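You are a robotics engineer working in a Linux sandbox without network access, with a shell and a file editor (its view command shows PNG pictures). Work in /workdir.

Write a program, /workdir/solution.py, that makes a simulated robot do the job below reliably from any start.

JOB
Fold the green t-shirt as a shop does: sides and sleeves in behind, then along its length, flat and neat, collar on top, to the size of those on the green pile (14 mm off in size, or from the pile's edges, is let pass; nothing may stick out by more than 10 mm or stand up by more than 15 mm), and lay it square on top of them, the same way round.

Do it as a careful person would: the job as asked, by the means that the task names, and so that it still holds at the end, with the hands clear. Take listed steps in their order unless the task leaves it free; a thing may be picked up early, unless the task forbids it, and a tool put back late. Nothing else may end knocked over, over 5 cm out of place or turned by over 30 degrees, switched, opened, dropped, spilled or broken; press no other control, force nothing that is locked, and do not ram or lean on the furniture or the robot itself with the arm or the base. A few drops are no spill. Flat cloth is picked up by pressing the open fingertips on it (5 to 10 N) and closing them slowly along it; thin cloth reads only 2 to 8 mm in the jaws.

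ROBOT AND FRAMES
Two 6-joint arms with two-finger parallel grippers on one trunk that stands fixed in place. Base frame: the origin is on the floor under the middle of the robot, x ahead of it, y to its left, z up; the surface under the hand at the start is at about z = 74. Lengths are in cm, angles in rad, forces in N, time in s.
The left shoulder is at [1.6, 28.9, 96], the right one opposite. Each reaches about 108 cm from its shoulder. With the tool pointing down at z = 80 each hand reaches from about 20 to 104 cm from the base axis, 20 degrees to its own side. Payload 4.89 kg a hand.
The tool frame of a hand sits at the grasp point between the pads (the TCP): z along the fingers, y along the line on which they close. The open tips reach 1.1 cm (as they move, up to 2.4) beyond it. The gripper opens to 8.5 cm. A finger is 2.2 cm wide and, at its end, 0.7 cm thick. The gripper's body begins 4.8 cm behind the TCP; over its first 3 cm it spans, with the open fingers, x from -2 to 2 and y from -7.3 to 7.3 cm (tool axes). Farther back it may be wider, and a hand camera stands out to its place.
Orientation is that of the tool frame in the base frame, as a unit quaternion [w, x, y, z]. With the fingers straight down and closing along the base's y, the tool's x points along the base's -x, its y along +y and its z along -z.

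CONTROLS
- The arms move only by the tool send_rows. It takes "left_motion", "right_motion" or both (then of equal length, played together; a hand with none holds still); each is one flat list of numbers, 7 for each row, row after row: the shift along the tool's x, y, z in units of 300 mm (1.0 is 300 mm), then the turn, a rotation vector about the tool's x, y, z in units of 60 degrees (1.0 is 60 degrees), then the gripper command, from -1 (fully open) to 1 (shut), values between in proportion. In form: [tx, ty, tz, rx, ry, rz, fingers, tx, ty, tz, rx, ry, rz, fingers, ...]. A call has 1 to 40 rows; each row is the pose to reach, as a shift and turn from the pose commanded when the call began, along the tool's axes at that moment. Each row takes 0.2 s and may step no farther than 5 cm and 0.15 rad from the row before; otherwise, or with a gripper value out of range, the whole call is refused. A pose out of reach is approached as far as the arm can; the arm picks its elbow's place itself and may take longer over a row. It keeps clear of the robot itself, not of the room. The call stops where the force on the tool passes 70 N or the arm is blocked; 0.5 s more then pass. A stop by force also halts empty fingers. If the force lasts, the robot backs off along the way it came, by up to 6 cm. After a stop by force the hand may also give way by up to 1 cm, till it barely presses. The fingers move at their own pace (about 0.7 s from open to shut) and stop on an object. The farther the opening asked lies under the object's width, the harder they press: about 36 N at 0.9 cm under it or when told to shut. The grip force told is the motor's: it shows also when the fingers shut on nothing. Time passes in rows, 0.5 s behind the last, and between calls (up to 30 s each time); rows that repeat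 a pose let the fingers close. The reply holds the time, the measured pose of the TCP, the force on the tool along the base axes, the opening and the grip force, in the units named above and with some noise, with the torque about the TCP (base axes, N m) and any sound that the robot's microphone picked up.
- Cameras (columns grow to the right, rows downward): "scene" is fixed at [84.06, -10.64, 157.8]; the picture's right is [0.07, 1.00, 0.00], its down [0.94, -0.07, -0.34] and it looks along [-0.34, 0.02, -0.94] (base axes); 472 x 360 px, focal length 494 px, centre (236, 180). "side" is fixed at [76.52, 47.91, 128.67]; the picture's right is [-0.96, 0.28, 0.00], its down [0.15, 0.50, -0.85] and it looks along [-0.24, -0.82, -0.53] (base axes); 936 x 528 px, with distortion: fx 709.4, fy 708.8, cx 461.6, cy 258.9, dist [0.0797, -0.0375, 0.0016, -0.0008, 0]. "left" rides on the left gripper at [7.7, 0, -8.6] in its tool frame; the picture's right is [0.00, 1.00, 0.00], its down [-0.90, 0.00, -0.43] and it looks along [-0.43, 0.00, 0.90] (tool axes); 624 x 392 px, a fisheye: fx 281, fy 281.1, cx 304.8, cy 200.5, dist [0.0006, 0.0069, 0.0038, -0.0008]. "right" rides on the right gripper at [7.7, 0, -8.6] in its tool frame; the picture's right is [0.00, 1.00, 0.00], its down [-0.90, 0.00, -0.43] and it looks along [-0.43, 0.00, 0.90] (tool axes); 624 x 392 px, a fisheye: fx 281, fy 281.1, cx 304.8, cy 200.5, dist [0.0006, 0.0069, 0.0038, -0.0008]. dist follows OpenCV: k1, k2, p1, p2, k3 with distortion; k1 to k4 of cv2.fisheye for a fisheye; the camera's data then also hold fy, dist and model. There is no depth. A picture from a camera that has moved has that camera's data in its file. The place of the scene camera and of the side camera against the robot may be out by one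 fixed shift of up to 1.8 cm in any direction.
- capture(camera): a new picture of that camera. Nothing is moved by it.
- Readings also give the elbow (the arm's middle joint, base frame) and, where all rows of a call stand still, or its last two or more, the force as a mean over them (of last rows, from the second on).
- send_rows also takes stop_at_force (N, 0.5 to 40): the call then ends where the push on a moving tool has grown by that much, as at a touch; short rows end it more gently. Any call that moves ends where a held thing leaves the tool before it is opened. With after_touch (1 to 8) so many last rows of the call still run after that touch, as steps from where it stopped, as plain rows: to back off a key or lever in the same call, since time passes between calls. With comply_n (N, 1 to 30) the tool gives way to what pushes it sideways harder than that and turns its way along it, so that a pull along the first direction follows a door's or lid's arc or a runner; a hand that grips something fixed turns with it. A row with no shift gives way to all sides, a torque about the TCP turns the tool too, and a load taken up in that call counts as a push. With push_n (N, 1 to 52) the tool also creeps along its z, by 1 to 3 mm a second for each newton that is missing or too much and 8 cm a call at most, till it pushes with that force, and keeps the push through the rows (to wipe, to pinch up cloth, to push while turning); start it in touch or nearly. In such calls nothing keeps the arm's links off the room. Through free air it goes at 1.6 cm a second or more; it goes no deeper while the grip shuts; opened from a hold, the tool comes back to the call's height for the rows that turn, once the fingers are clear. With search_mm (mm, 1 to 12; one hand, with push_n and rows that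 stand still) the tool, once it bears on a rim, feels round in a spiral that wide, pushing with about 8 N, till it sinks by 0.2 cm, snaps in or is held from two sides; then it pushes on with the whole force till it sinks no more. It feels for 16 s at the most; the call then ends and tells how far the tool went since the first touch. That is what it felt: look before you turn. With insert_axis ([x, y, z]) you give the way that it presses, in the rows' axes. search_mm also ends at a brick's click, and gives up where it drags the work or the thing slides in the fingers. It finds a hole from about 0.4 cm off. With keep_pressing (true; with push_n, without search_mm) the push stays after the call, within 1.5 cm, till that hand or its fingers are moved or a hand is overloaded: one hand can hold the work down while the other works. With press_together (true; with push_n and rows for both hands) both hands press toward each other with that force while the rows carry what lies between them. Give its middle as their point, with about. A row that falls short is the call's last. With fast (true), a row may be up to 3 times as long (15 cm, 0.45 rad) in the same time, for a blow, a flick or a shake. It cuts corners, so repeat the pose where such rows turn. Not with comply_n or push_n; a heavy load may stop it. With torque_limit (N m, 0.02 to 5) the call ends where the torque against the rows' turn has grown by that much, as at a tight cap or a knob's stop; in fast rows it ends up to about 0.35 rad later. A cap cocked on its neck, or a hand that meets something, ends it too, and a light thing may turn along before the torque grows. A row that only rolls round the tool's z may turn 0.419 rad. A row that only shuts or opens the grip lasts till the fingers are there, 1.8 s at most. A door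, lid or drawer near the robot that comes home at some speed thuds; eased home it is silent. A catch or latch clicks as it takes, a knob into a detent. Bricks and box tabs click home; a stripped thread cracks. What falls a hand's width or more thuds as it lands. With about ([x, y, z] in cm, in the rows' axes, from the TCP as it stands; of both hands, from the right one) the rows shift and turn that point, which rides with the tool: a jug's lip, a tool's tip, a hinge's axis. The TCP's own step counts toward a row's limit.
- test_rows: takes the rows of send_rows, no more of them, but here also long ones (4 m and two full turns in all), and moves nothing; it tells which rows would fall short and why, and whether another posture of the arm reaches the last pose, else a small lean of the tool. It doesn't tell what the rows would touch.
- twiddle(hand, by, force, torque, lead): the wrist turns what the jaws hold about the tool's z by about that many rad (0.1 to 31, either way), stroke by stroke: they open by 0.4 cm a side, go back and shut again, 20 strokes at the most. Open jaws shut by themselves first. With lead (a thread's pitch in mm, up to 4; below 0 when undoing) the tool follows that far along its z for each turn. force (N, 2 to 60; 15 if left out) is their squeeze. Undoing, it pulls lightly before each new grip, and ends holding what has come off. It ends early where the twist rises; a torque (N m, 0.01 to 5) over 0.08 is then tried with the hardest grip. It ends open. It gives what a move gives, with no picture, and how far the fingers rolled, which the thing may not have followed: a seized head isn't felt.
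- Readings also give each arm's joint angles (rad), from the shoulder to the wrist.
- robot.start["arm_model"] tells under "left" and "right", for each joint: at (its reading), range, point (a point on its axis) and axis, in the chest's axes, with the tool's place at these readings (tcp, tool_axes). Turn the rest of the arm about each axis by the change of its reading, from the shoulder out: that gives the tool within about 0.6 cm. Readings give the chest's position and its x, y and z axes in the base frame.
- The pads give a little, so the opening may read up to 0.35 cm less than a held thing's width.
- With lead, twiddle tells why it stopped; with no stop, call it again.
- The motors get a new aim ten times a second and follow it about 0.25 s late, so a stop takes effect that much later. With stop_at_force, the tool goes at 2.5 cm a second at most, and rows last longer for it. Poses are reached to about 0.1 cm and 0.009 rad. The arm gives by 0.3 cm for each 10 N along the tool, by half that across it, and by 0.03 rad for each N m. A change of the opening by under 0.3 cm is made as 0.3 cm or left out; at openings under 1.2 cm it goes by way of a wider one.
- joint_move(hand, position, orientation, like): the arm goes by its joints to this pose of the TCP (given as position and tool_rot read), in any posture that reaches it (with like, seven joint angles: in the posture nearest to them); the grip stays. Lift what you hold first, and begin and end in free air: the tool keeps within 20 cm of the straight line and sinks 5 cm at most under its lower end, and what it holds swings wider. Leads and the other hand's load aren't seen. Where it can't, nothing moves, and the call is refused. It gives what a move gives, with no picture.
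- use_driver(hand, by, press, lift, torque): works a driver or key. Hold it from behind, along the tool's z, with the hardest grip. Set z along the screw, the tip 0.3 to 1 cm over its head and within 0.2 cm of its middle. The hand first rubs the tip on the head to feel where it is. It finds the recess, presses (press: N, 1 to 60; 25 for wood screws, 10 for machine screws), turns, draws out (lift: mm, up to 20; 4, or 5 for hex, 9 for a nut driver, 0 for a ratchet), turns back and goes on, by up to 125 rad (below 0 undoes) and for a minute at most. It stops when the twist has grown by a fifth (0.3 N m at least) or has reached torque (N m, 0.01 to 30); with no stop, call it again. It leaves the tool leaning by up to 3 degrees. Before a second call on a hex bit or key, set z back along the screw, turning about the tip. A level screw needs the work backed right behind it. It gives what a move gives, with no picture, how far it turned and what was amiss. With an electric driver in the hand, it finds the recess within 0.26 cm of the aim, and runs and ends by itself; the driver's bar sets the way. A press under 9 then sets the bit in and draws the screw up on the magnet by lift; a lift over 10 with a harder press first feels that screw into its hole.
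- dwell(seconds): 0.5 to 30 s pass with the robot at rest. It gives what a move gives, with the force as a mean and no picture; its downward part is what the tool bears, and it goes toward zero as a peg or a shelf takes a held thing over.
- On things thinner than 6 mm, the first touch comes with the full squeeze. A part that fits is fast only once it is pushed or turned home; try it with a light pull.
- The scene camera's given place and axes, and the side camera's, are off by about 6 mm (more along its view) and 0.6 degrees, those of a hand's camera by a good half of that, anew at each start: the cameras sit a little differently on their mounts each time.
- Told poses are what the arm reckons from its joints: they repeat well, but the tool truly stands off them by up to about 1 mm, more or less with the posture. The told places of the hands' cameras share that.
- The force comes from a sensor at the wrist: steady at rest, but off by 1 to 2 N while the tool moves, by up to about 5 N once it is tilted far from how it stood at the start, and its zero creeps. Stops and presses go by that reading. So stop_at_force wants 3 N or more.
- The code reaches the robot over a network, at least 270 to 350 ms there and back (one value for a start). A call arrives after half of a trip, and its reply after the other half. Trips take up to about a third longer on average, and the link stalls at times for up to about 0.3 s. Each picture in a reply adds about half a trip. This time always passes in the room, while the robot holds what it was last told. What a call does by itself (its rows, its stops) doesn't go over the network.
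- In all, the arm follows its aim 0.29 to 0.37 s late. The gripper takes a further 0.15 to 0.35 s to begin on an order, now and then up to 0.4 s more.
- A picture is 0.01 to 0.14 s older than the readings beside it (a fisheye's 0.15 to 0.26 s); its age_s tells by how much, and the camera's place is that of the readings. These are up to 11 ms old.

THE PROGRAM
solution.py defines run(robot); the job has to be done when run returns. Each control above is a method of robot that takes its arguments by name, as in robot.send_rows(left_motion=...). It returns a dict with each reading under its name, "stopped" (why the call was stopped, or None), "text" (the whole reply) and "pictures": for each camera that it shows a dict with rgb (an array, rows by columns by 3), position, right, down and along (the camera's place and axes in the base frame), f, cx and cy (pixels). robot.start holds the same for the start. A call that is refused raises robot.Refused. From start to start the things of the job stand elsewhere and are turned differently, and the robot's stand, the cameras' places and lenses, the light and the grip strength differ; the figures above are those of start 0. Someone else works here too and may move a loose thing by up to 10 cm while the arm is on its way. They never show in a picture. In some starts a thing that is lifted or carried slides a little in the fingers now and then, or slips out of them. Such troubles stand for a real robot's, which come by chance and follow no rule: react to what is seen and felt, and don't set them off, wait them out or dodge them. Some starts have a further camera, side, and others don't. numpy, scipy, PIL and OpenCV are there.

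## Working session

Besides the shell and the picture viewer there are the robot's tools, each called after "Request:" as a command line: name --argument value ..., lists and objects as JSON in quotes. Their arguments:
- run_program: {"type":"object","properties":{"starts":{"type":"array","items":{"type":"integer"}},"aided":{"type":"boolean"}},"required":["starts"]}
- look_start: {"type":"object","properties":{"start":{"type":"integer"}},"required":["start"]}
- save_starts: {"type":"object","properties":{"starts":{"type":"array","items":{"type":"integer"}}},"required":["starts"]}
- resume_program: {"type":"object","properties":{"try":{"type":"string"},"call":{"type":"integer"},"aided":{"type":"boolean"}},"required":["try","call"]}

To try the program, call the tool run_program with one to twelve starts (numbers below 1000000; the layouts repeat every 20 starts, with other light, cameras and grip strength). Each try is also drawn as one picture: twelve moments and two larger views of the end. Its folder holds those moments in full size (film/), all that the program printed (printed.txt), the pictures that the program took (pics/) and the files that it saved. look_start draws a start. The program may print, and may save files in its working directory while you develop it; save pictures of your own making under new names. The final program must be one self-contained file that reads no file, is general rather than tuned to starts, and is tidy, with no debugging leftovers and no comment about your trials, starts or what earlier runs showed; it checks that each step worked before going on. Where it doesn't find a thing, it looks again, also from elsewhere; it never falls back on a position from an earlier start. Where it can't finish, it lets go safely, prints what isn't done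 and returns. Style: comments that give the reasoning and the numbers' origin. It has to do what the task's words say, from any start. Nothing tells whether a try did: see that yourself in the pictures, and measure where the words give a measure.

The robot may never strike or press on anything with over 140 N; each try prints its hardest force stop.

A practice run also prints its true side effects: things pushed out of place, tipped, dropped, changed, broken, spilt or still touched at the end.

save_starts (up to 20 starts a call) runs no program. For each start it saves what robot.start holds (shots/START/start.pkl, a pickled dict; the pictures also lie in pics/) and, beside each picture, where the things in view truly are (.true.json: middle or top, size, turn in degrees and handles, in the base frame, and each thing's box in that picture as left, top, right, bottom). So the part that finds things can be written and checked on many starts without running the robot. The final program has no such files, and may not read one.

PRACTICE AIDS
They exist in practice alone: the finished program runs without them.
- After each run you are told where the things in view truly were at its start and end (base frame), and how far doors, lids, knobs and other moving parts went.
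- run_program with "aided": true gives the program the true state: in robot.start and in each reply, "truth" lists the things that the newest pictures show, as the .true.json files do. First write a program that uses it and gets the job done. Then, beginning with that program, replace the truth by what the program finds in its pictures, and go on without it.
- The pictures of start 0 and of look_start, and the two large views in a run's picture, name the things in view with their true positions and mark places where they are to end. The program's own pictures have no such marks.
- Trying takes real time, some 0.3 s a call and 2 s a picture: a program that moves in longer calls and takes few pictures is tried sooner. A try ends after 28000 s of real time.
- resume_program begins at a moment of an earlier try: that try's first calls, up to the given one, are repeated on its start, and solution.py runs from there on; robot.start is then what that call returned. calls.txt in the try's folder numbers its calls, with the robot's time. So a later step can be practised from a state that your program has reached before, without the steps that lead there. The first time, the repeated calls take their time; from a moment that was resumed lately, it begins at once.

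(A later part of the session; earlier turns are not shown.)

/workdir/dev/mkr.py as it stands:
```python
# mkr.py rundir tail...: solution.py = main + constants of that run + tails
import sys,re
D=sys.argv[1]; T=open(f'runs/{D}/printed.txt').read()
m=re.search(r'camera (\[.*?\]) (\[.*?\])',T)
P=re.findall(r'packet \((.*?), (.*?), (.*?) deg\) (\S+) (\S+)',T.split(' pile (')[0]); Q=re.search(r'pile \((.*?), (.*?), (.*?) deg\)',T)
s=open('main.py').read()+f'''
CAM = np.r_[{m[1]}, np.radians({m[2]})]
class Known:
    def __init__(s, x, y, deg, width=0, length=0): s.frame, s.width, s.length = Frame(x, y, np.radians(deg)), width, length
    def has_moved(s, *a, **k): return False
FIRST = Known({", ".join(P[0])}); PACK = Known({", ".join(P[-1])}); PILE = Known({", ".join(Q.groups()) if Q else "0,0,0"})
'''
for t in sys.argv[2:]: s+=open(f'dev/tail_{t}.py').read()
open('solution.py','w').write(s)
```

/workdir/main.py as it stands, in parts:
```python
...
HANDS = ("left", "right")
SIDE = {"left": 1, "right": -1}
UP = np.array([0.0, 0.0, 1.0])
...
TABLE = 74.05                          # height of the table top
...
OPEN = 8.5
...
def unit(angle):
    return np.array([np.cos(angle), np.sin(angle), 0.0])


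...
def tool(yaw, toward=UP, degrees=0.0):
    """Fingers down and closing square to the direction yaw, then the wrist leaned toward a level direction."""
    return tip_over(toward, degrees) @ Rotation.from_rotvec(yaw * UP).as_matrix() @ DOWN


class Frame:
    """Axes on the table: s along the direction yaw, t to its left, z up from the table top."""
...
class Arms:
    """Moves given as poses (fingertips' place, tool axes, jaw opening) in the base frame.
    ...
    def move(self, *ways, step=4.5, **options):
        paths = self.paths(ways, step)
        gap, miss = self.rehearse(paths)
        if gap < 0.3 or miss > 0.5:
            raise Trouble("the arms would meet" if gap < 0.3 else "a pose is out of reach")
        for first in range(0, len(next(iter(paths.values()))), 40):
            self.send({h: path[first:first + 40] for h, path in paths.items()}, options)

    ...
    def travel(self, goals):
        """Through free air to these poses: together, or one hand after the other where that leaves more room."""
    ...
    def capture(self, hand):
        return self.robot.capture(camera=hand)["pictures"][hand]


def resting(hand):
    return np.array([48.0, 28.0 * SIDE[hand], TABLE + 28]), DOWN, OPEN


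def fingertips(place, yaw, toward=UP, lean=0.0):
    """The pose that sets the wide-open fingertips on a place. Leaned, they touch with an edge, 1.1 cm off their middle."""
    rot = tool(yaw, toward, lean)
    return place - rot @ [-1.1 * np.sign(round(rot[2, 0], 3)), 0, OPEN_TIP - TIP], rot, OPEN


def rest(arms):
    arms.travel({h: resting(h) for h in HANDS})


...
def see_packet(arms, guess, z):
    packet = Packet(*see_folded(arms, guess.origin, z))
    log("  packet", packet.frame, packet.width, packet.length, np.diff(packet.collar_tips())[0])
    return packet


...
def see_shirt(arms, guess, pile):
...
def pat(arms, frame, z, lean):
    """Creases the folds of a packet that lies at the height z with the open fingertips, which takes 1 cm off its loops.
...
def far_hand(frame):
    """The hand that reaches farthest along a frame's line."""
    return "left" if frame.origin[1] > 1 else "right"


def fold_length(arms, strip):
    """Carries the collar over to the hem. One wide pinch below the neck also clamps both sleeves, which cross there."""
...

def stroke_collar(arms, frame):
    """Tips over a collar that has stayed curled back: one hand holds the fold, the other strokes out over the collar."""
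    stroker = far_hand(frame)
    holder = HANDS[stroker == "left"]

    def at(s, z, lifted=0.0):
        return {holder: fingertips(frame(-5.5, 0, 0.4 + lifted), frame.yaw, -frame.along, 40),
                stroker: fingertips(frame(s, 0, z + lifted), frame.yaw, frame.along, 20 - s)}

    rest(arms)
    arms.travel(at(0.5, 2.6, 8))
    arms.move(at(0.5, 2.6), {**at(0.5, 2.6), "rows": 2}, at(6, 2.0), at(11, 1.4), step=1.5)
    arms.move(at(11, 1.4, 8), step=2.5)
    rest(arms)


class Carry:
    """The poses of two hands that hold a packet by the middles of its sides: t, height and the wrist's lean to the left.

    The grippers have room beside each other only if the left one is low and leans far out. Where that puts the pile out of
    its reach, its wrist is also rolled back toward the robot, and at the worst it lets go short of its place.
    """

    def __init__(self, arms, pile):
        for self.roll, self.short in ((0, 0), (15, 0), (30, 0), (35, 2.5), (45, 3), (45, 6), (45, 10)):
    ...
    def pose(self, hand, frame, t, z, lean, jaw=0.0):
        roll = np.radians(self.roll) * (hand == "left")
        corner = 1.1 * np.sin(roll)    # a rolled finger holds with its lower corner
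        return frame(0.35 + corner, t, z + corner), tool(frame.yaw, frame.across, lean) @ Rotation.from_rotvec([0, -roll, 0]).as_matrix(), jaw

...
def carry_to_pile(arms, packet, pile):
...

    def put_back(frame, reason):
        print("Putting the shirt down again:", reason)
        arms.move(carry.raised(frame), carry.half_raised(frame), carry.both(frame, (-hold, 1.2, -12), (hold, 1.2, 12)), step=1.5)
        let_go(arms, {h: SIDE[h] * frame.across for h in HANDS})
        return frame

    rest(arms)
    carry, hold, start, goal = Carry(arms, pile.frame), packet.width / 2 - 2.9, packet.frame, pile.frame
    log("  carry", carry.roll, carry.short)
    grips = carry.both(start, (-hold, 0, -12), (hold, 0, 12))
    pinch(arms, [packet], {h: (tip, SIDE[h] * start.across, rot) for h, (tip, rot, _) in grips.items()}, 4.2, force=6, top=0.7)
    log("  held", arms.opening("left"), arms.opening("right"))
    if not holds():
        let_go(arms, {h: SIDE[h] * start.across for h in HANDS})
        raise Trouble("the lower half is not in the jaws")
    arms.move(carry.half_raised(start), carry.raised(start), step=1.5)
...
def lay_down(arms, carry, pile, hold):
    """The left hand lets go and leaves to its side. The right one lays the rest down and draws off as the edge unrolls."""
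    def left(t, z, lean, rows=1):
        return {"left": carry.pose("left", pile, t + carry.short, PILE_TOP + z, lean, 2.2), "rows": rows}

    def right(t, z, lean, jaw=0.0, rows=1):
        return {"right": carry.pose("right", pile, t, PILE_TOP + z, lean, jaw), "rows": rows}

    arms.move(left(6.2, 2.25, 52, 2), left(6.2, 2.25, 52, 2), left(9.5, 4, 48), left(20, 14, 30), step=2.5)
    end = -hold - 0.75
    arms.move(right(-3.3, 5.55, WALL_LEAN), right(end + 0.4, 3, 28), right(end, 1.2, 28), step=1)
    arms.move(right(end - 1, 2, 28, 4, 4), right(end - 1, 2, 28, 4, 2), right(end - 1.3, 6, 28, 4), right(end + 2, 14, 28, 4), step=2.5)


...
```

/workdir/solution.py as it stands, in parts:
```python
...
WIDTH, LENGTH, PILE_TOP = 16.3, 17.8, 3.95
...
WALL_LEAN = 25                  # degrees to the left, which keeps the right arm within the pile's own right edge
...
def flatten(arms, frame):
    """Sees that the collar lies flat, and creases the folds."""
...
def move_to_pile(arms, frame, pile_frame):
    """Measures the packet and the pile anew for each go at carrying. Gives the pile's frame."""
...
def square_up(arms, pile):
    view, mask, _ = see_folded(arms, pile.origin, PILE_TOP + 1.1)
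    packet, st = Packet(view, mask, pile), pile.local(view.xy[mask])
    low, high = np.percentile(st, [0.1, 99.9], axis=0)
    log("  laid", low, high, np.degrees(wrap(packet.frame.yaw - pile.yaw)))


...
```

View /workdir/dev/s.png

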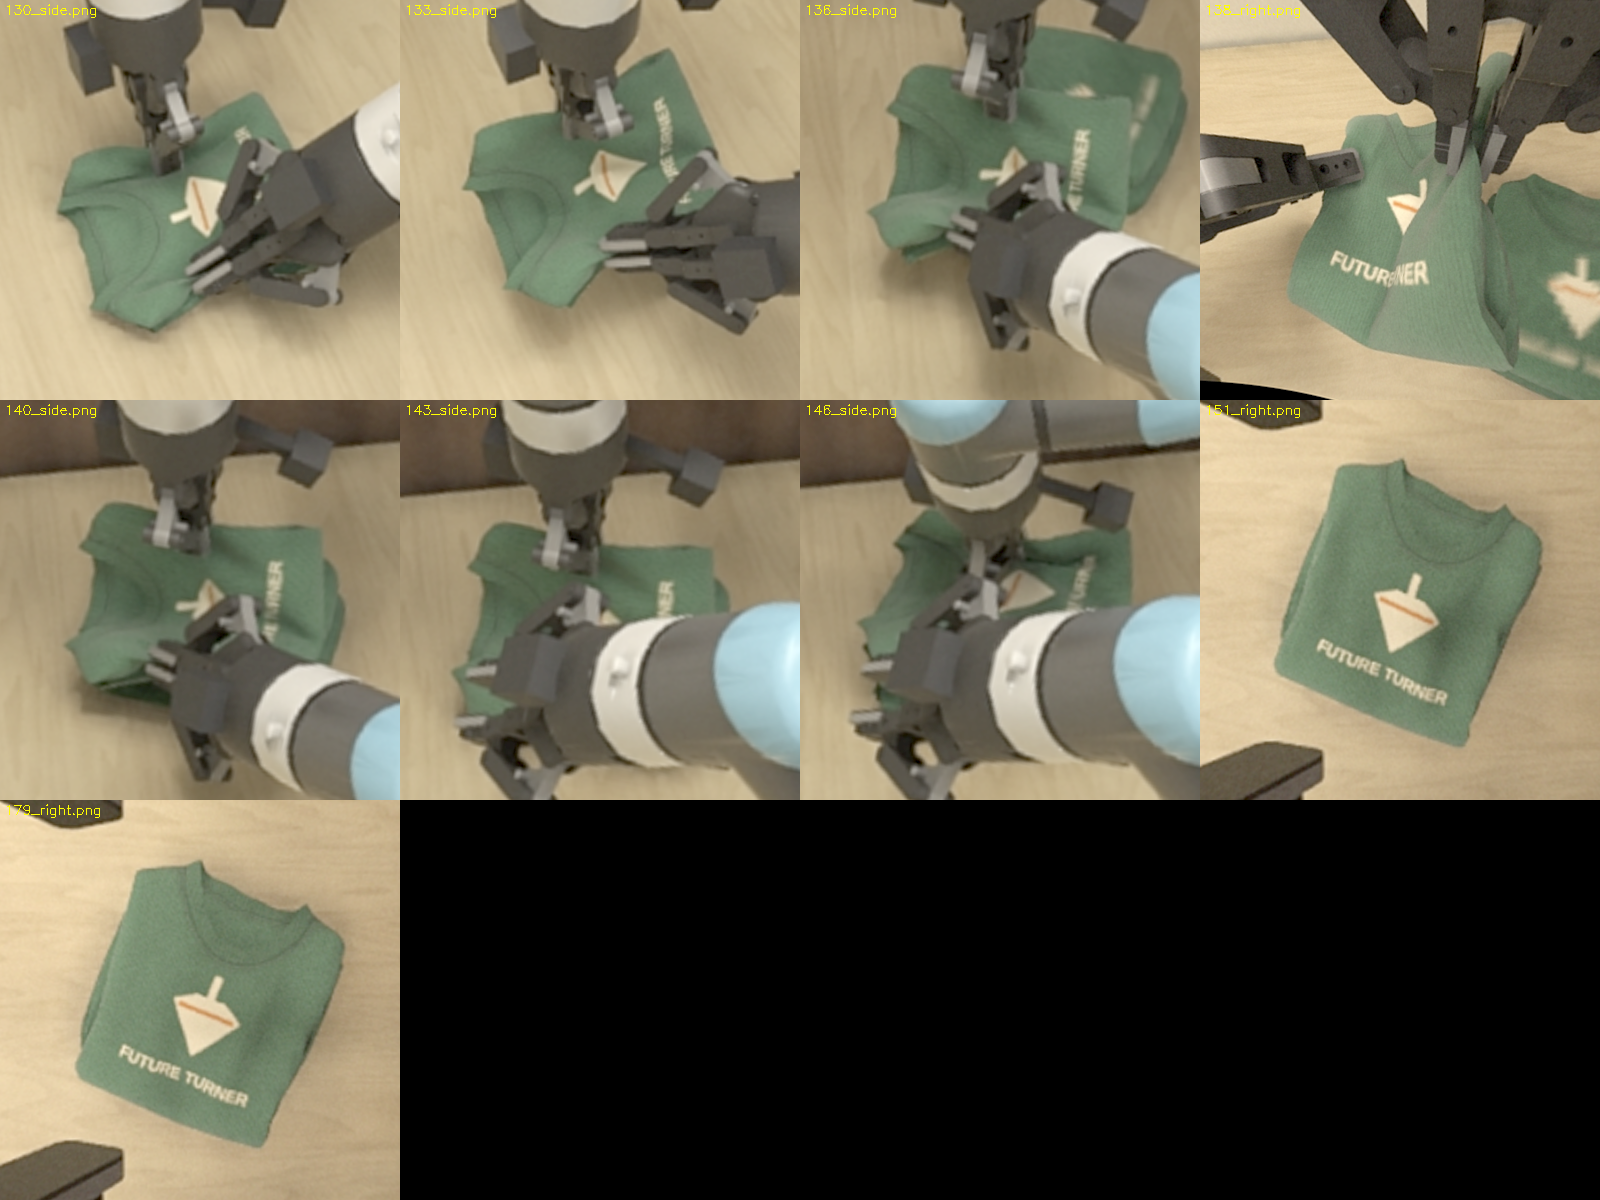

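```bash
cd /workdir; python3 - <<'E'
s=open('main.py').read()
s=s.replace("end = -hold - 0.75\n","end = -hold - 0.75 + 0.15 * min(carry.short, 3)\n")
s=s.replace("Carry(arms, pile.frame), packet.width / 2 - 2.9,","Carry(arms, pile.frame), max(packet.width / 2 - 2.9, 4.7),")
open('main.py','w').write(s)
E
cat > dev/tail_s.py <<'E'

def snap(arms):
    for c in ("side", "scene"):
        try: arms.robot.capture(camera=c)
        except Exception: pass
_move = Arms.move
def mv(self, *ways, **k):
    _move(self, *ways, **k)
    if min(self.pose[h][0][2] for h in HANDS) < TABLE + 5: snap(self)
def run(robot):
    arms = Arms(robot); arms.camera_error["right"] = CAM
    p = see_packet(arms, FIRST.frame, 2.0)
    Arms.move = mv
    stroke_collar(arms, p.frame)
    Arms.move = _move
    p = see_packet(arms, p.frame, 2.0)
    pat(arms, p.frame, 0, 0)
    p = see_packet(arms, p.frame, 1.3)
E
python3 dev/mkr.py 056_start79 truth s; tail -22 solution.py | head -3; cat runs/056_start79/printed.txt | head -20; ls runs/056_start79/pics | head -8
```

```text
            if t["name"] == "green t-shirt": print("    top %.2f" % (t["top_z"] - TABLE), end="", flush=True)
        return out
    return g
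NECK 3.0
  camera [0.09, -0.0, 0.33] [-0.12, -0.29, 0.09] 1989 0.22
  shirt (42.11, -6.48, 1.9 deg) 0 0.98 35.26
  shirt (72.11, 0.86, 179.4 deg) 0 0.97 35.23
  shirt (72.19, 0.26, 178.8 deg) 1 0.97 35.27
  shirt (72.60, 0.50, 179.0 deg) 2 0.95 35.32
  strip -0.08 [7.58, 7.74, 7.76, 7.53] [7.55, 7.77, 7.75, 7.72]
    top 5.25  packet (64.55, 0.54, -0.7 deg) 14.93 16.11 -1.08
    top 4.25  packet (65.04, 0.59, -0.4 deg) 14.96 16.52 -1.24
    top 4.25  packet (65.34, 0.59, 0.1 deg) 14.91 16.9 -0.59
    top 3.65  pile (45.52, -32.82, -1.3 deg) 0.13
    top 3.65  packet (65.35, 0.57, 0.8 deg) 15.29 17.41 -0.6
  held 0.76
  held 0.71
    top 8.05  packet (45.04, -32.33, -2.1 deg) 15.71 16.94 0.2
    top 7.95  packet (45.18, -32.36, -2.2 deg) 15.8 17.21 -0.0
    top 6.95  packet (45.18, -31.79, -2.7 deg) 16.96 17.63 0.38
000_left.json
000_left.png
000_right.json
000_right.png
000_scene.json
000_scene.png
000_side.json
000_side.png
```

Request:
resume_program --try "runs/056_start79" --call 66 --aided true

```text
start 79: the program ran to its end; ended at 218 s after 41 calls; force stops 0; side effects: none; picture: runs/062_start79/film.png
truly, at the start (base frame, cm): green t-shirt middle [60.4, -5.7, 74.2], its own corners (two of the hem, then the upper outer ends) [[41.7, 7.2, 74.2], [42.6, -19.7, 74.4], [69.8, -26.3, 74.3], [68.5, 15.5, 74.3]], the middle of its top edge [76.4, -5.2, 74.2], 100% lying open; folded green t-shirt middle [45.5, -32.8, 77.0], turned -91.0 degrees; folded green t-shirt middle [45.1, -32.7, 75.0], turned -94.0 degrees; duster middle [61.2, 33.1, 75.8], its own corners [[58.7, 44.2, 74.5], [60.5, 34.6, 74.1], [70.1, 24.6, 74.8], [55.1, 35.9, 74.3]], 25% lying open
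truly, at the end (base frame, cm): green t-shirt middle [67.6, 1.2, 75.0], its own corners (two of the hem, then the upper outer ends) [[73.2, 5.6, 75.0], [75.0, -0.6, 74.9], [67.8, 5.8, 75.5], [71.8, -1.5, 74.9]], the middle of its top edge [76.1, 4.8, 74.2], 29% lying open; duster middle [61.2, 33.1, 75.8], its own corners [[58.7, 44.2, 74.5], [60.5, 34.6, 74.1], [70.1, 24.6, 74.8], [55.1, 35.9, 74.3]], 25% lying open
    top 5.25  packet (64.52, 0.58, -0.8 deg) 14.91 16.14 -1.14
    top 3.85  packet (68.81, 1.28, 17.4 deg) 15.18 17.05 -0.51
    top 2.55  packet (68.67, 1.30, 18.7 deg) 15.69 17.93 -0.84
```

```bash
cd /workdir; ls runs/062_start79/pics | grep png | tr '\n' ' '; R=062 python3 dev/zs.py 4 400 13 '(side|scene|right)' 65,0.5,76
```

```text
088_right.png 091_right.png 096_side.png 097_scene.png 103_right.png 106_right.png 135_right.png 
```

View /workdir/dev/s.png

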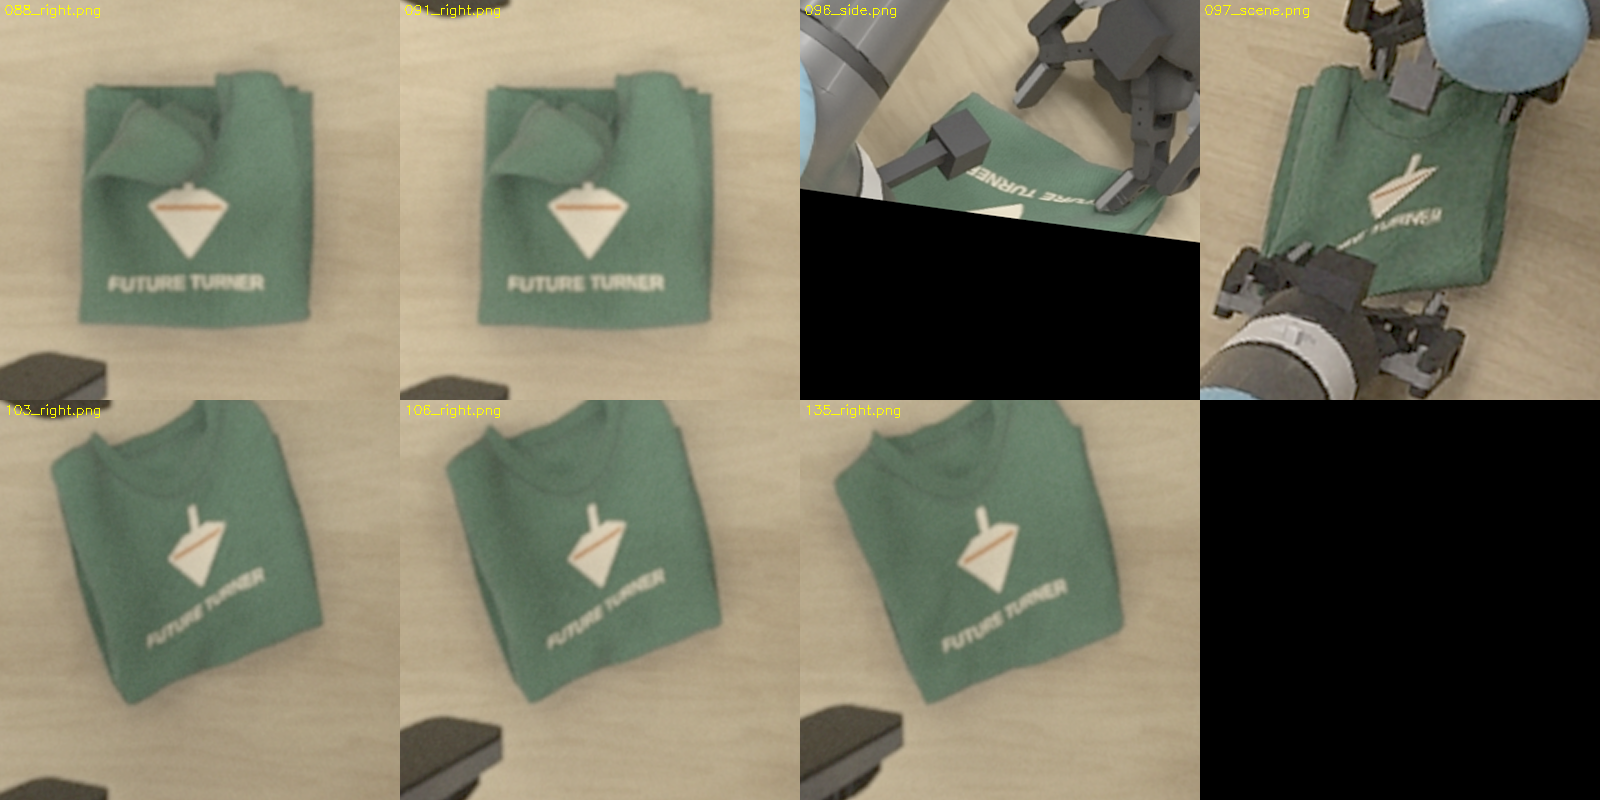

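```bash
cd /workdir; python3 - <<'E'
s=open('main.py').read()
a=s.index('def stroke_collar('); b=s.index('class Carry')
s=s[:a]+'''def stroke_collar(arms, frame):
    """Tips over a collar that has stayed curled back: one hand holds the fold, the other strokes out over the collar."""
    stroker = far_hand(frame)
    holder = HANDS[stroker == "left"]

    def hold(z):
        return {holder: fingertips(frame(-6, 0, z), frame.yaw, -frame.along, 35)}

    def stroke(s, z):
        return {stroker: fingertips(frame(s, 0, z), frame.yaw, frame.along, 22 - s)}

    rest(arms)
    arms.travel({**hold(9), **stroke(-1, 11)})
    arms.move(hold(0.5), step=2)
    arms.move({**hold(0.5), "rows": 7}, push_n=10, keep_pressing=True)
    arms.move(stroke(-1, 2.4), stroke(6, 2.0), stroke(11, 1.6), stroke(11, 9), step=1.5)
    arms.move(hold(9), step=2.5)
    rest(arms)


'''+s[b:]
open('main.py','w').write(s)
E
python3 dev/mkr.py 056_start79 truth s; for s in 42 44 48; do grep -m3 packet runs/048_start$s/printed.txt; grep capture runs/048_start$s/calls.txt | sed -n '14,18p' | tr '\n' ' '; echo; done
```

```text
  packet (64.31, 0.52, -2.1 deg) 15.58 16.38
  packet (66.63, 0.42, -14.7 deg) 15.7 17.07
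  packet (66.44, 0.51, -14.6 deg) 16.14 17.72
54 119.7 s capture 58 127.7 s capture 66 147.9 s capture 67 148.4 s capture 73 161.5 s capture 
  packet (64.27, 1.61, -0.8 deg) 15.42 15.93
  packet (64.76, 1.65, -1.0 deg) 15.41 16.69
  packet (64.81, 1.63, 0.1 deg) 15.85 17.6
60 129.8 s capture 61 130.2 s capture 70 153.8 s capture 74 163.0 s capture 82 183.1 s capture 
  packet (64.10, 0.16, -1.5 deg) 15.49 16.34
  packet (64.61, 0.14, -1.4 deg) 15.53 17.3
  packet (64.64, 0.14, -1.4 deg) 15.89 17.84
54 122.0 s capture 58 129.9 s capture 66 150.2 s capture 67 150.8 s capture 73 164.3 s capture 
```

Request:
resume_program --try "runs/056_start79" --call 66 --aided true

```text
start 79: the program ran to its end; ended at 222 s after 44 calls; force stops 0; side effects: none; picture: runs/063_start79/film.png
truly, at the start (base frame, cm): green t-shirt middle [60.4, -5.7, 74.2], its own corners (two of the hem, then the upper outer ends) [[41.7, 7.2, 74.2], [42.6, -19.7, 74.4], [69.8, -26.3, 74.3], [68.5, 15.5, 74.3]], the middle of its top edge [76.4, -5.2, 74.2], 100% lying open; folded green t-shirt middle [45.5, -32.8, 77.0], turned -91.0 degrees; folded green t-shirt middle [45.1, -32.7, 75.0], turned -94.0 degrees; duster middle [61.2, 33.1, 75.8], its own corners [[58.7, 44.2, 74.5], [60.5, 34.6, 74.1], [70.1, 24.6, 74.8], [55.1, 35.9, 74.3]], 25% lying open
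truly, at the end (base frame, cm): green t-shirt middle [64.8, 1.2, 75.0], its own corners (two of the hem, then the upper outer ends) [[72.1, 3.8, 75.0], [72.3, -2.4, 75.0], [65.9, 5.7, 75.5], [68.8, -2.6, 75.0]], the middle of its top edge [73.6, 1.9, 74.4], 29% lying open; duster middle [61.2, 33.1, 75.8], its own corners [[58.7, 44.2, 74.5], [60.5, 34.6, 74.1], [70.1, 24.6, 74.8], [55.1, 35.9, 74.3]], 25% lying open
    top 5.25  packet (64.52, 0.58, -0.8 deg) 14.92 16.13 -1.14
    top 3.35  packet (65.58, 0.82, 2.9 deg) 15.18 17.35 0.31
    top 2.85  packet (65.52, 0.96, 4.5 deg) 15.76 17.72 0.68
```

```bash
cd /workdir; R=063 python3 dev/zs.py 4 400 13 '(scene|right)' 65,0.5,76
```

```text
(no output)
```

View /workdir/dev/s.png

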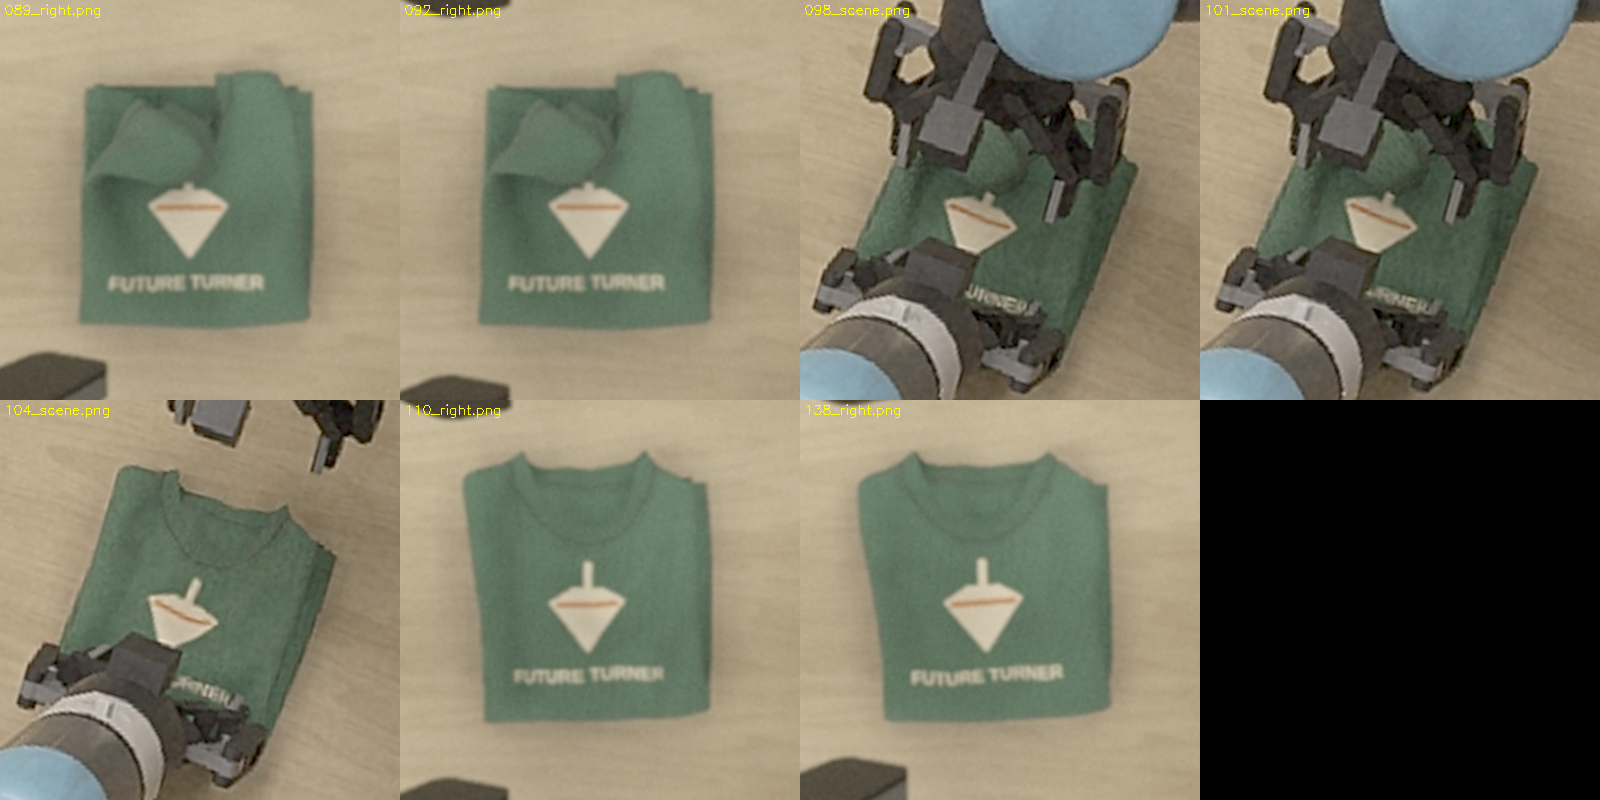

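```bash
cd /workdir; cat > dev/tail_r.py <<'E'

def run(robot):
    arms = Arms(robot); arms.camera_error["right"] = CAM
    pile = move_to_pile(arms, flatten(arms, FIRST.frame), PILE.frame)
    square_up(arms, pile); pat(arms, pile, PILE_TOP, WALL_LEAN); square_up(arms, pile)
E
python3 dev/mkr.py 048_start42 truth r; grep -E "^(CAM|FIRST)" solution.py
```

```text
CAMERA = np.array([7.7, 0.0, -8.6])    # the hand camera's place in the tool frame
CAMERA_AXES = ("right", "down", "along")
CAM = np.r_[[-0.0, -0.2, -0.22], np.radians([0.13, 0.03, -0.13])]
FIRST = Known(64.31, 0.52, -2.1, 15.58, 16.38); PACK = Known(66.44, 0.51, -14.6, 16.14, 17.72); PILE = Known(48.64, -36.10, 28.9)
```

Request:
resume_program --try "runs/048_start42" --call 66 --aided true

```text
start 42: the program ran to its end; ended at 308 s after 84 calls; force stops 0; side effects: none; picture: runs/064_start42/film.png
truly, at the start (base frame, cm): green t-shirt middle [67.5, 0.4, 74.2], its own corners (two of the hem, then the upper outer ends) [[47.9, 11.9, 74.2], [50.8, -14.9, 74.4], [78.4, -19.4, 74.3], [74.0, 22.1, 74.3]], the middle of its top edge [83.5, 2.1, 74.2], 100% lying open; duster middle [61.2, 38.0, 75.8], its own corners [[58.7, 49.2, 74.5], [60.5, 39.5, 74.1], [70.2, 29.5, 74.8], [55.1, 40.9, 74.3]], 25% lying open; folded green t-shirt middle [48.6, -36.2, 77.0], turned -61.0 degrees; folded green t-shirt middle [48.1, -35.8, 75.0], turned -64.0 degrees
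truly, at the end (base frame, cm): green t-shirt middle [48.6, -37.4, 79.0], its own corners (two of the hem, then the upper outer ends) [[52.6, -29.8, 79.1], [56.2, -35.9, 79.0], [47.3, -32.6, 79.4], [52.0, -38.2, 79.1]], the middle of its top edge [56.6, -34.0, 78.6], 29% lying open; folded green t-shirt middle [48.6, -36.2, 77.0], turned -61.0 degrees; folded green t-shirt middle [48.1, -35.8, 75.0], turned -64.0 degrees; duster middle [61.2, 38.0, 75.8], its own corners [[58.7, 49.2, 74.5], [60.5, 39.5, 74.1], [70.2, 29.5, 74.8], [55.1, 40.9, 74.3]], 25% lying open
    top 5.85  packet (64.29, 0.53, -2.0 deg) 15.57 16.38 -1.8
    top 3.75  packet (65.27, 0.45, -3.5 deg) 15.53 16.83 0.43
    top 2.95  packet (65.52, 0.28, -4.9 deg) 16.06 17.73 0.49
    top 2.95  pile (48.61, -36.07, 28.9 deg) 0.14
  carry 0 0
  held 0.65 0.68
  held 0.61 0.61
    top 7.65  laid [-8.66, -8.69] [8.89, 7.61] 2.25
    top 6.85  laid [-8.74, -9.18] [8.78, 7.33] 1.21
```

```bash
cd /workdir; python3 dev/mkr.py 048_start44 truth r; grep -E "^(CAM|FIRST)" solution.py
```

```text
CAMERA = np.array([7.7, 0.0, -8.6])    # the hand camera's place in the tool frame
CAMERA_AXES = ("right", "down", "along")
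CAM = np.r_[[0.19, 0.18, -0.08], np.radians([-0.02, -0.26, 0.04])]
FIRST = Known(64.27, 1.61, -0.8, 15.42, 15.93); PACK = Known(64.81, 1.63, 0.1, 15.85, 17.6); PILE = Known(57.05, -31.28, -24.9)
```

Request:
resume_program --try "runs/048_start44" --call 70 --aided true

```text
start 44: the program ran to its end; ended at 346 s after 97 calls; force stops 0; side effects: none; picture: runs/065_start44/film.png
truly, at the start (base frame, cm): green t-shirt middle [67.1, 0.3, 74.2], its own corners (two of the hem, then the upper outer ends) [[51.9, 17.1, 74.2], [46.7, -9.3, 74.4], [71.7, -21.9, 74.3], [79.8, 19.1, 74.3]], the middle of its top edge [82.9, -2.8, 74.2], 100% lying open; folded green t-shirt middle [57.0, -31.3, 77.0], turned -115.0 degrees; folded green t-shirt middle [56.7, -31.2, 75.0], turned -118.0 degrees; duster middle [61.2, 38.0, 75.8], its own corners [[58.7, 49.2, 74.5], [60.5, 39.5, 74.1], [70.2, 29.5, 74.8], [55.1, 40.9, 74.3]], 25% lying open
truly, at the end (base frame, cm): green t-shirt middle [58.5, -29.8, 77.2], its own corners (two of the hem, then the upper outer ends) [[66.2, -44.2, 74.2], [51.5, -44.8, 75.3], [63.7, -24.2, 75.6], [56.0, -21.8, 77.8]], the middle of its top edge [60.5, -16.5, 75.1], 50% lying open; folded green t-shirt middle [56.6, -32.1, 77.0], turned -118.0 degrees; folded green t-shirt middle [56.6, -31.4, 75.0], turned -119.0 degrees; duster middle [61.2, 38.0, 75.8], its own corners [[58.7, 49.2, 74.5], [60.5, 39.5, 74.1], [70.2, 29.5, 74.8], [55.1, 40.9, 74.3]], 25% lying open
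    top 2.75  packet (56.98, 1.55, 61.6 deg) 29.24 16.34 -3.85
    top 2.75  packet (55.83, 1.95, 66.4 deg) 31.7 16.16 -3.91
    top 2.75  packet (55.78, 2.09, 72.1 deg) 31.75 15.98 -2.89
    top 2.75  packet (55.77, 2.17, 70.3 deg) 32.21 16.67 -2.97
    top 2.75  pile (57.05, -31.30, -24.9 deg) 0.14
  carry 0 0
  held 0.73 0.67
  held 0.45 0.39
    top 6.85  laid [-8.29, -13.44] [11.43, 14.44] -24.77
    top 6.75  laid [-8.28, -12.98] [11.58, 14.49] -16.77
```

```bash
cd /workdir; python3 dev/mkr.py 048_start48 truth r; grep -E "^(CAM|FIRST)" solution.py
```

```text
CAMERA = np.array([7.7, 0.0, -8.6])    # the hand camera's place in the tool frame
CAMERA_AXES = ("right", "down", "along")
CAM = np.r_[[-0.14, 0.24, -0.19], np.radians([0.21, -0.12, -0.12])]
FIRST = Known(64.10, 0.16, -1.5, 15.49, 16.34); PACK = Known(64.64, 0.14, -1.4, 15.89, 17.84); PILE = Known(69.95, -33.87, 32.1)
```

Request:
resume_program --try "runs/048_start48" --call 66 --aided true

```text
start 48: the program ran to its end; ended at 316 s after 88 calls; force stops 1, the hardest at 70 N; side effects: none; picture: runs/066_start48/film.png
truly, at the start (base frame, cm): green t-shirt middle [65.2, 2.0, 74.2], its own corners (two of the hem, then the upper outer ends) [[47.4, 16.1, 74.2], [46.5, -10.8, 74.4], [73.2, -19.2, 74.3], [74.7, 22.5, 74.3]], the middle of its top edge [81.2, 1.4, 74.2], 100% lying open; folded green t-shirt middle [70.0, -33.9, 77.0], turned -58.0 degrees; duster middle [61.2, 38.0, 75.8], its own corners [[58.7, 49.2, 74.5], [60.5, 39.5, 74.1], [70.2, 29.5, 74.8], [55.1, 40.9, 74.3]], 25% lying open; folded green t-shirt middle [69.4, -33.8, 75.0], turned -61.0 degrees
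truly, at the end (base frame, cm): green t-shirt middle [68.4, -34.1, 79.0], its own corners (two of the hem, then the upper outer ends) [[73.2, -28.5, 79.0], [76.5, -34.8, 79.0], [68.2, -29.0, 79.7], [72.5, -36.6, 78.9]], the middle of its top edge [76.6, -30.5, 78.2], 29% lying open; folded green t-shirt middle [70.0, -33.9, 77.0], turned -58.0 degrees; folded green t-shirt middle [69.4, -33.8, 75.0], turned -61.0 degrees; duster middle [61.2, 38.0, 75.8], its own corners [[58.7, 49.2, 74.5], [60.5, 39.5, 74.1], [70.2, 29.5, 74.8], [55.1, 40.9, 74.3]], 25% lying open
    top 5.25  packet (64.09, 0.13, -1.3 deg) 15.52 16.31 -1.56
Broke off stroke collar: stopped in row 17 (right hand): the force on the tool passed its limit at 70 N (the readings are from after the stop); the commanded pose is now the measured one
    top 3.15  packet (69.48, 0.01, -6.1 deg) 15.63 17.15 0.21
    top 2.65  packet (69.45, 0.08, -5.7 deg) 15.97 17.83 0.3
    top 2.65  pile (70.01, -33.90, 32.2 deg) 0.15
  carry 0 0
  held 0.68 0.85
  held 0.61 0.75
    top 7.35  laid [-9.72, -8.93] [8.58, 8.24] -6.43
    top 6.55  laid [-10.06, -8.04] [8.65, 9.05] -7.03
```

```bash
cd /workdir; sed -n 64,86p runs/066_start48/calls.txt | cut -c1-150; ls runs/066_start48/film | head -20; R=066 python3 dev/zs.py 5 330 14 '(right)' 65,0.5,76 65,0.5,76 69,0,76 69,0,76 69,0,76 70,-34,78 69,0,76 70,-34,79
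```

```text
64 148.4 s send_rows
65 149.8 s send_rows
66 150.2 s capture
67 151.7 s send_rows
68 153.2 s send_rows
69 153.6 s capture
70 157.2 s send_rows
71 159.9 s send_rows
72 161.9 s send_rows
73 164.4 s send_rows
74 168.7 s send_rows
75 170.9 s send_rows
76 172.9 s send_rows
77 176.6 s send_rows
78 180.0 s send_rows
79 181.4 s send_rows
80 181.8 s capture
81 184.2 s send_rows
82 185.7 s send_rows
83 186.1 s capture
84 188.3 s send_rows
85 190.4 s send_rows
86 191.6 s send_rows
00_0s.png
01_20s.png
02_41s.png
03_65s.png
04_84s.png
05_103s.png
06_132s.png
07_160s.png
08_190s.png
09_224s.png
10_279s.png
11_316s.png
```

View /workdir/dev/s.png

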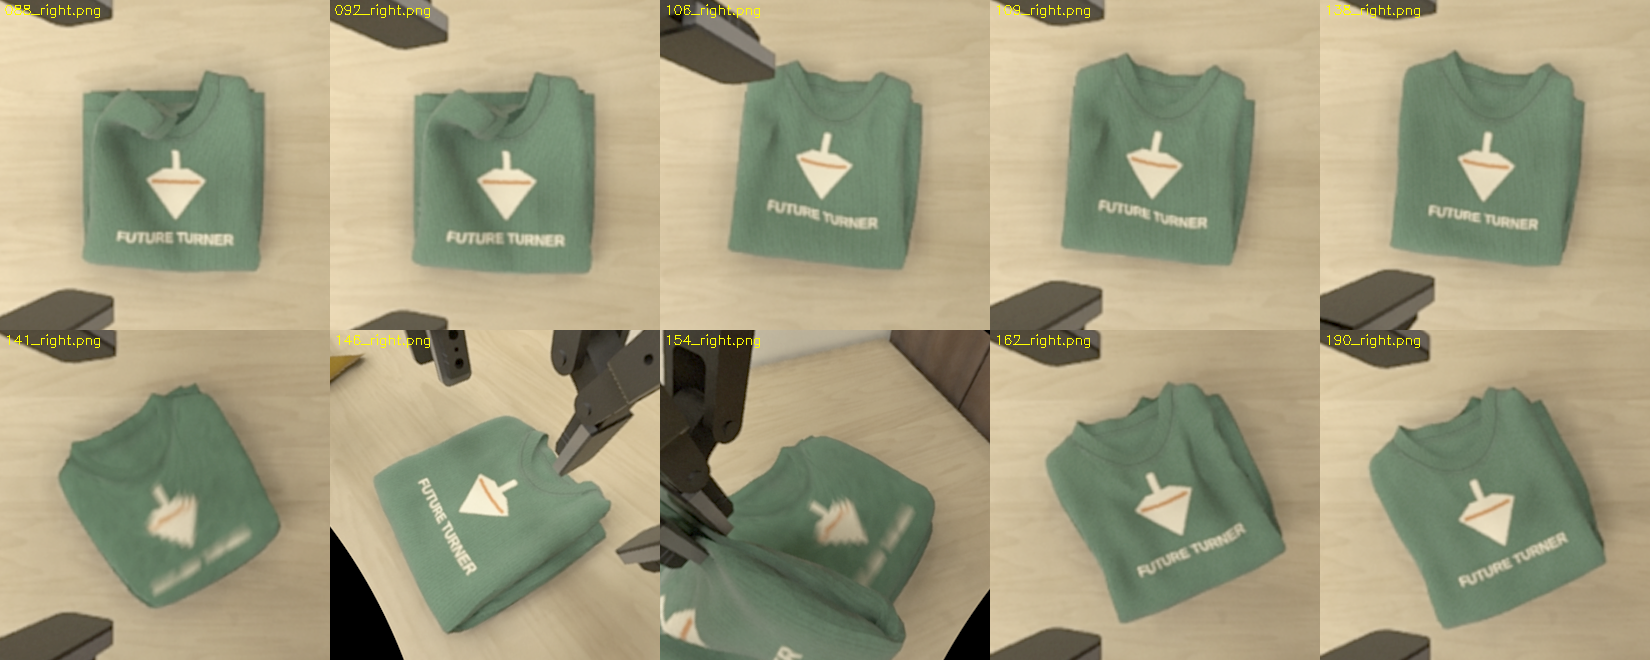

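```bash
cd /workdir; cat > dev/tail_l.py <<'E'

MODE = 0
def rest(arms): pass
def let_go(arms, ways_out):
    def off(out, up, keep_lean, jaw=2.2):
        poses = {}
        for h, way in ways_out.items():
            tip, rot, _ = held[h]
            lean = Rotation.align_vectors([-UP], [rot[:, 2]])[0].as_rotvec()
            poses[h] = (tip + out * way + up * UP, Rotation.from_rotvec((1 - keep_lean) * lean).as_matrix() @ rot, jaw)
        return poses
    held = dict(arms.pose); o = HANDS["left" in ways_out]
    arms.capture(o)
    ways = [[{**off(0, 0.4, 1), "rows": 2}, {**off(0, 0.4, 1), "rows": 2}], [off(1.3, 1.7, 0.92)], [off(2.6, 3, 0.85)], [off(2.6, 10, 0.3)]]
    if MODE == 1:
        ways = [[{**off(0, 0.4, 1), "rows": 2}, {**off(0, 0.4, 1), "rows": 2}], [off(3, 1.2, 1)], [off(6, 1.2, 1)], [off(8, 3, 0.9), off(8, 10, 0.3)]]
    for w in ways:
        arms.move(*w, step=2.5); arms.capture(o)
def run(robot):
    arms = Arms(robot); arms.camera_error["right"] = CAM
    strip = see_shirt(arms, Frame(72.5, FIRST.frame.origin[1], np.pi), PILE.frame)
    h = far_hand(strip.frame); o = HANDS[h == "left"]; d = unit(-SIDE[o] * np.pi / 2)
    arms.travel({x: resting(x) for x in HANDS})
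    arms.travel({o: (strip.frame(4, 0, 6) - 19 * d, tool(-SIDE[o] * np.pi / 2, -d, 55), OPEN)})
    frame = fold_length(arms, strip)
    see_packet(arms, frame, 2.0)
E
python3 dev/mkr.py 056_start79 truth l;  grep capture runs/056_start79/calls.txt | sed -n '12,17p' | tr '\n' ' '
```

```text
44 97.8 s capture 45 98.3 s capture 54 123.3 s capture 58 131.3 s capture 66 150.2 s capture 72 162.7 s capture 
```

Request:
resume_program --try "runs/056_start79" --call 54 --aided true

```text
start 79: the program ran to its end; ended at 165 s after 24 calls; force stops 0; side effects: none; picture: runs/067_start79/film.png
truly, at the start (base frame, cm): green t-shirt middle [60.4, -5.7, 74.2], its own corners (two of the hem, then the upper outer ends) [[41.7, 7.2, 74.2], [42.6, -19.7, 74.4], [69.8, -26.3, 74.3], [68.5, 15.5, 74.3]], the middle of its top edge [76.4, -5.2, 74.2], 100% lying open; folded green t-shirt middle [45.5, -32.8, 77.0], turned -91.0 degrees; folded green t-shirt middle [45.1, -32.7, 75.0], turned -94.0 degrees; duster middle [61.2, 33.1, 75.8], its own corners [[58.7, 44.2, 74.5], [60.5, 34.6, 74.1], [70.1, 24.6, 74.8], [55.1, 35.9, 74.3]], 25% lying open
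truly, at the end (base frame, cm): green t-shirt middle [63.9, 0.8, 75.5], its own corners (two of the hem, then the upper outer ends) [[71.8, 3.2, 75.0], [71.7, -2.6, 75.1], [64.7, 5.5, 75.8], [67.1, -3.3, 75.7]], the middle of its top edge [69.0, 0.5, 76.5], 27% lying open; duster middle [61.2, 33.1, 75.8], its own corners [[58.7, 44.2, 74.5], [60.5, 34.6, 74.1], [70.1, 24.6, 74.8], [55.1, 35.9, 74.3]], 25% lying open
  shirt (72.58, 0.51, 179.0 deg) 2 0.95 35.35
  strip -0.11 [7.58, 7.73, 7.76, 7.42] [7.55, 7.77, 7.74, 7.72]
    top 5.45  packet (64.48, 0.62, -0.9 deg) 14.84 16.42 -1.13
```

```bash
cd /workdir; ls runs/067*/pics | grep png | tr '\n' ' '; R=067 python3 dev/zs.py 3 500 11 '(left)' 67,0.5,77
```

```text
073_right.png 076_right.png 083_right.png 089_left.png 092_left.png 094_left.png 096_left.png 098_left.png 102_right.png 
```

View /workdir/dev/s.png

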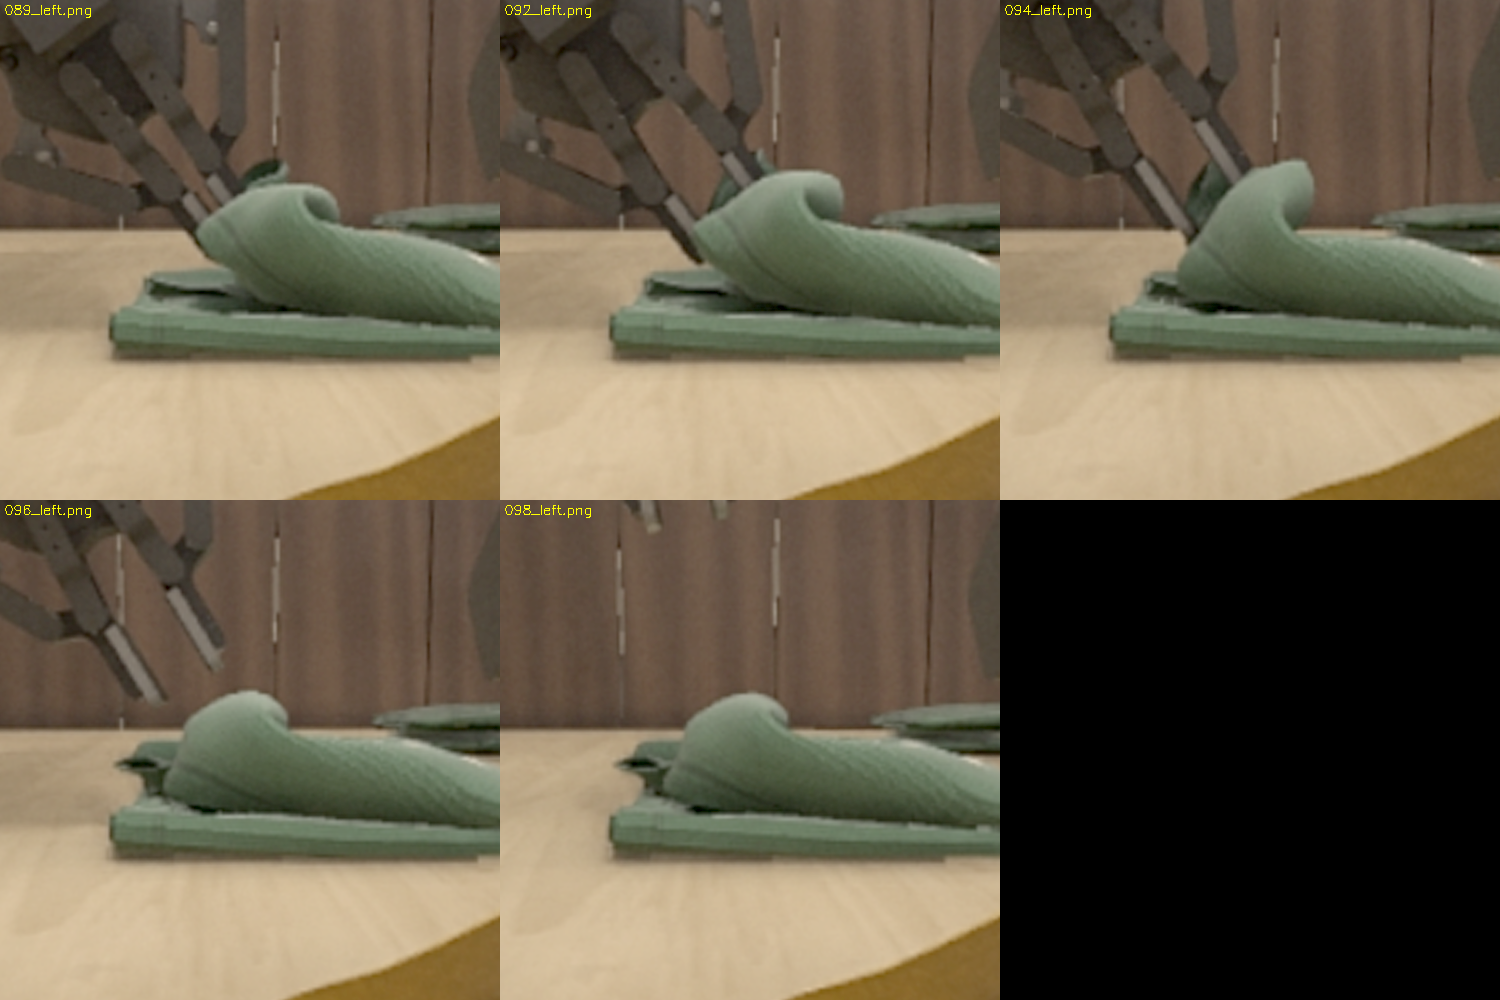

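```bash
cd /workdir; sed -i 's/^MODE = 0/MODE = 1/' dev/tail_l.py; python3 dev/mkr.py 056_start79 truth l
```

```text
(no output)
```

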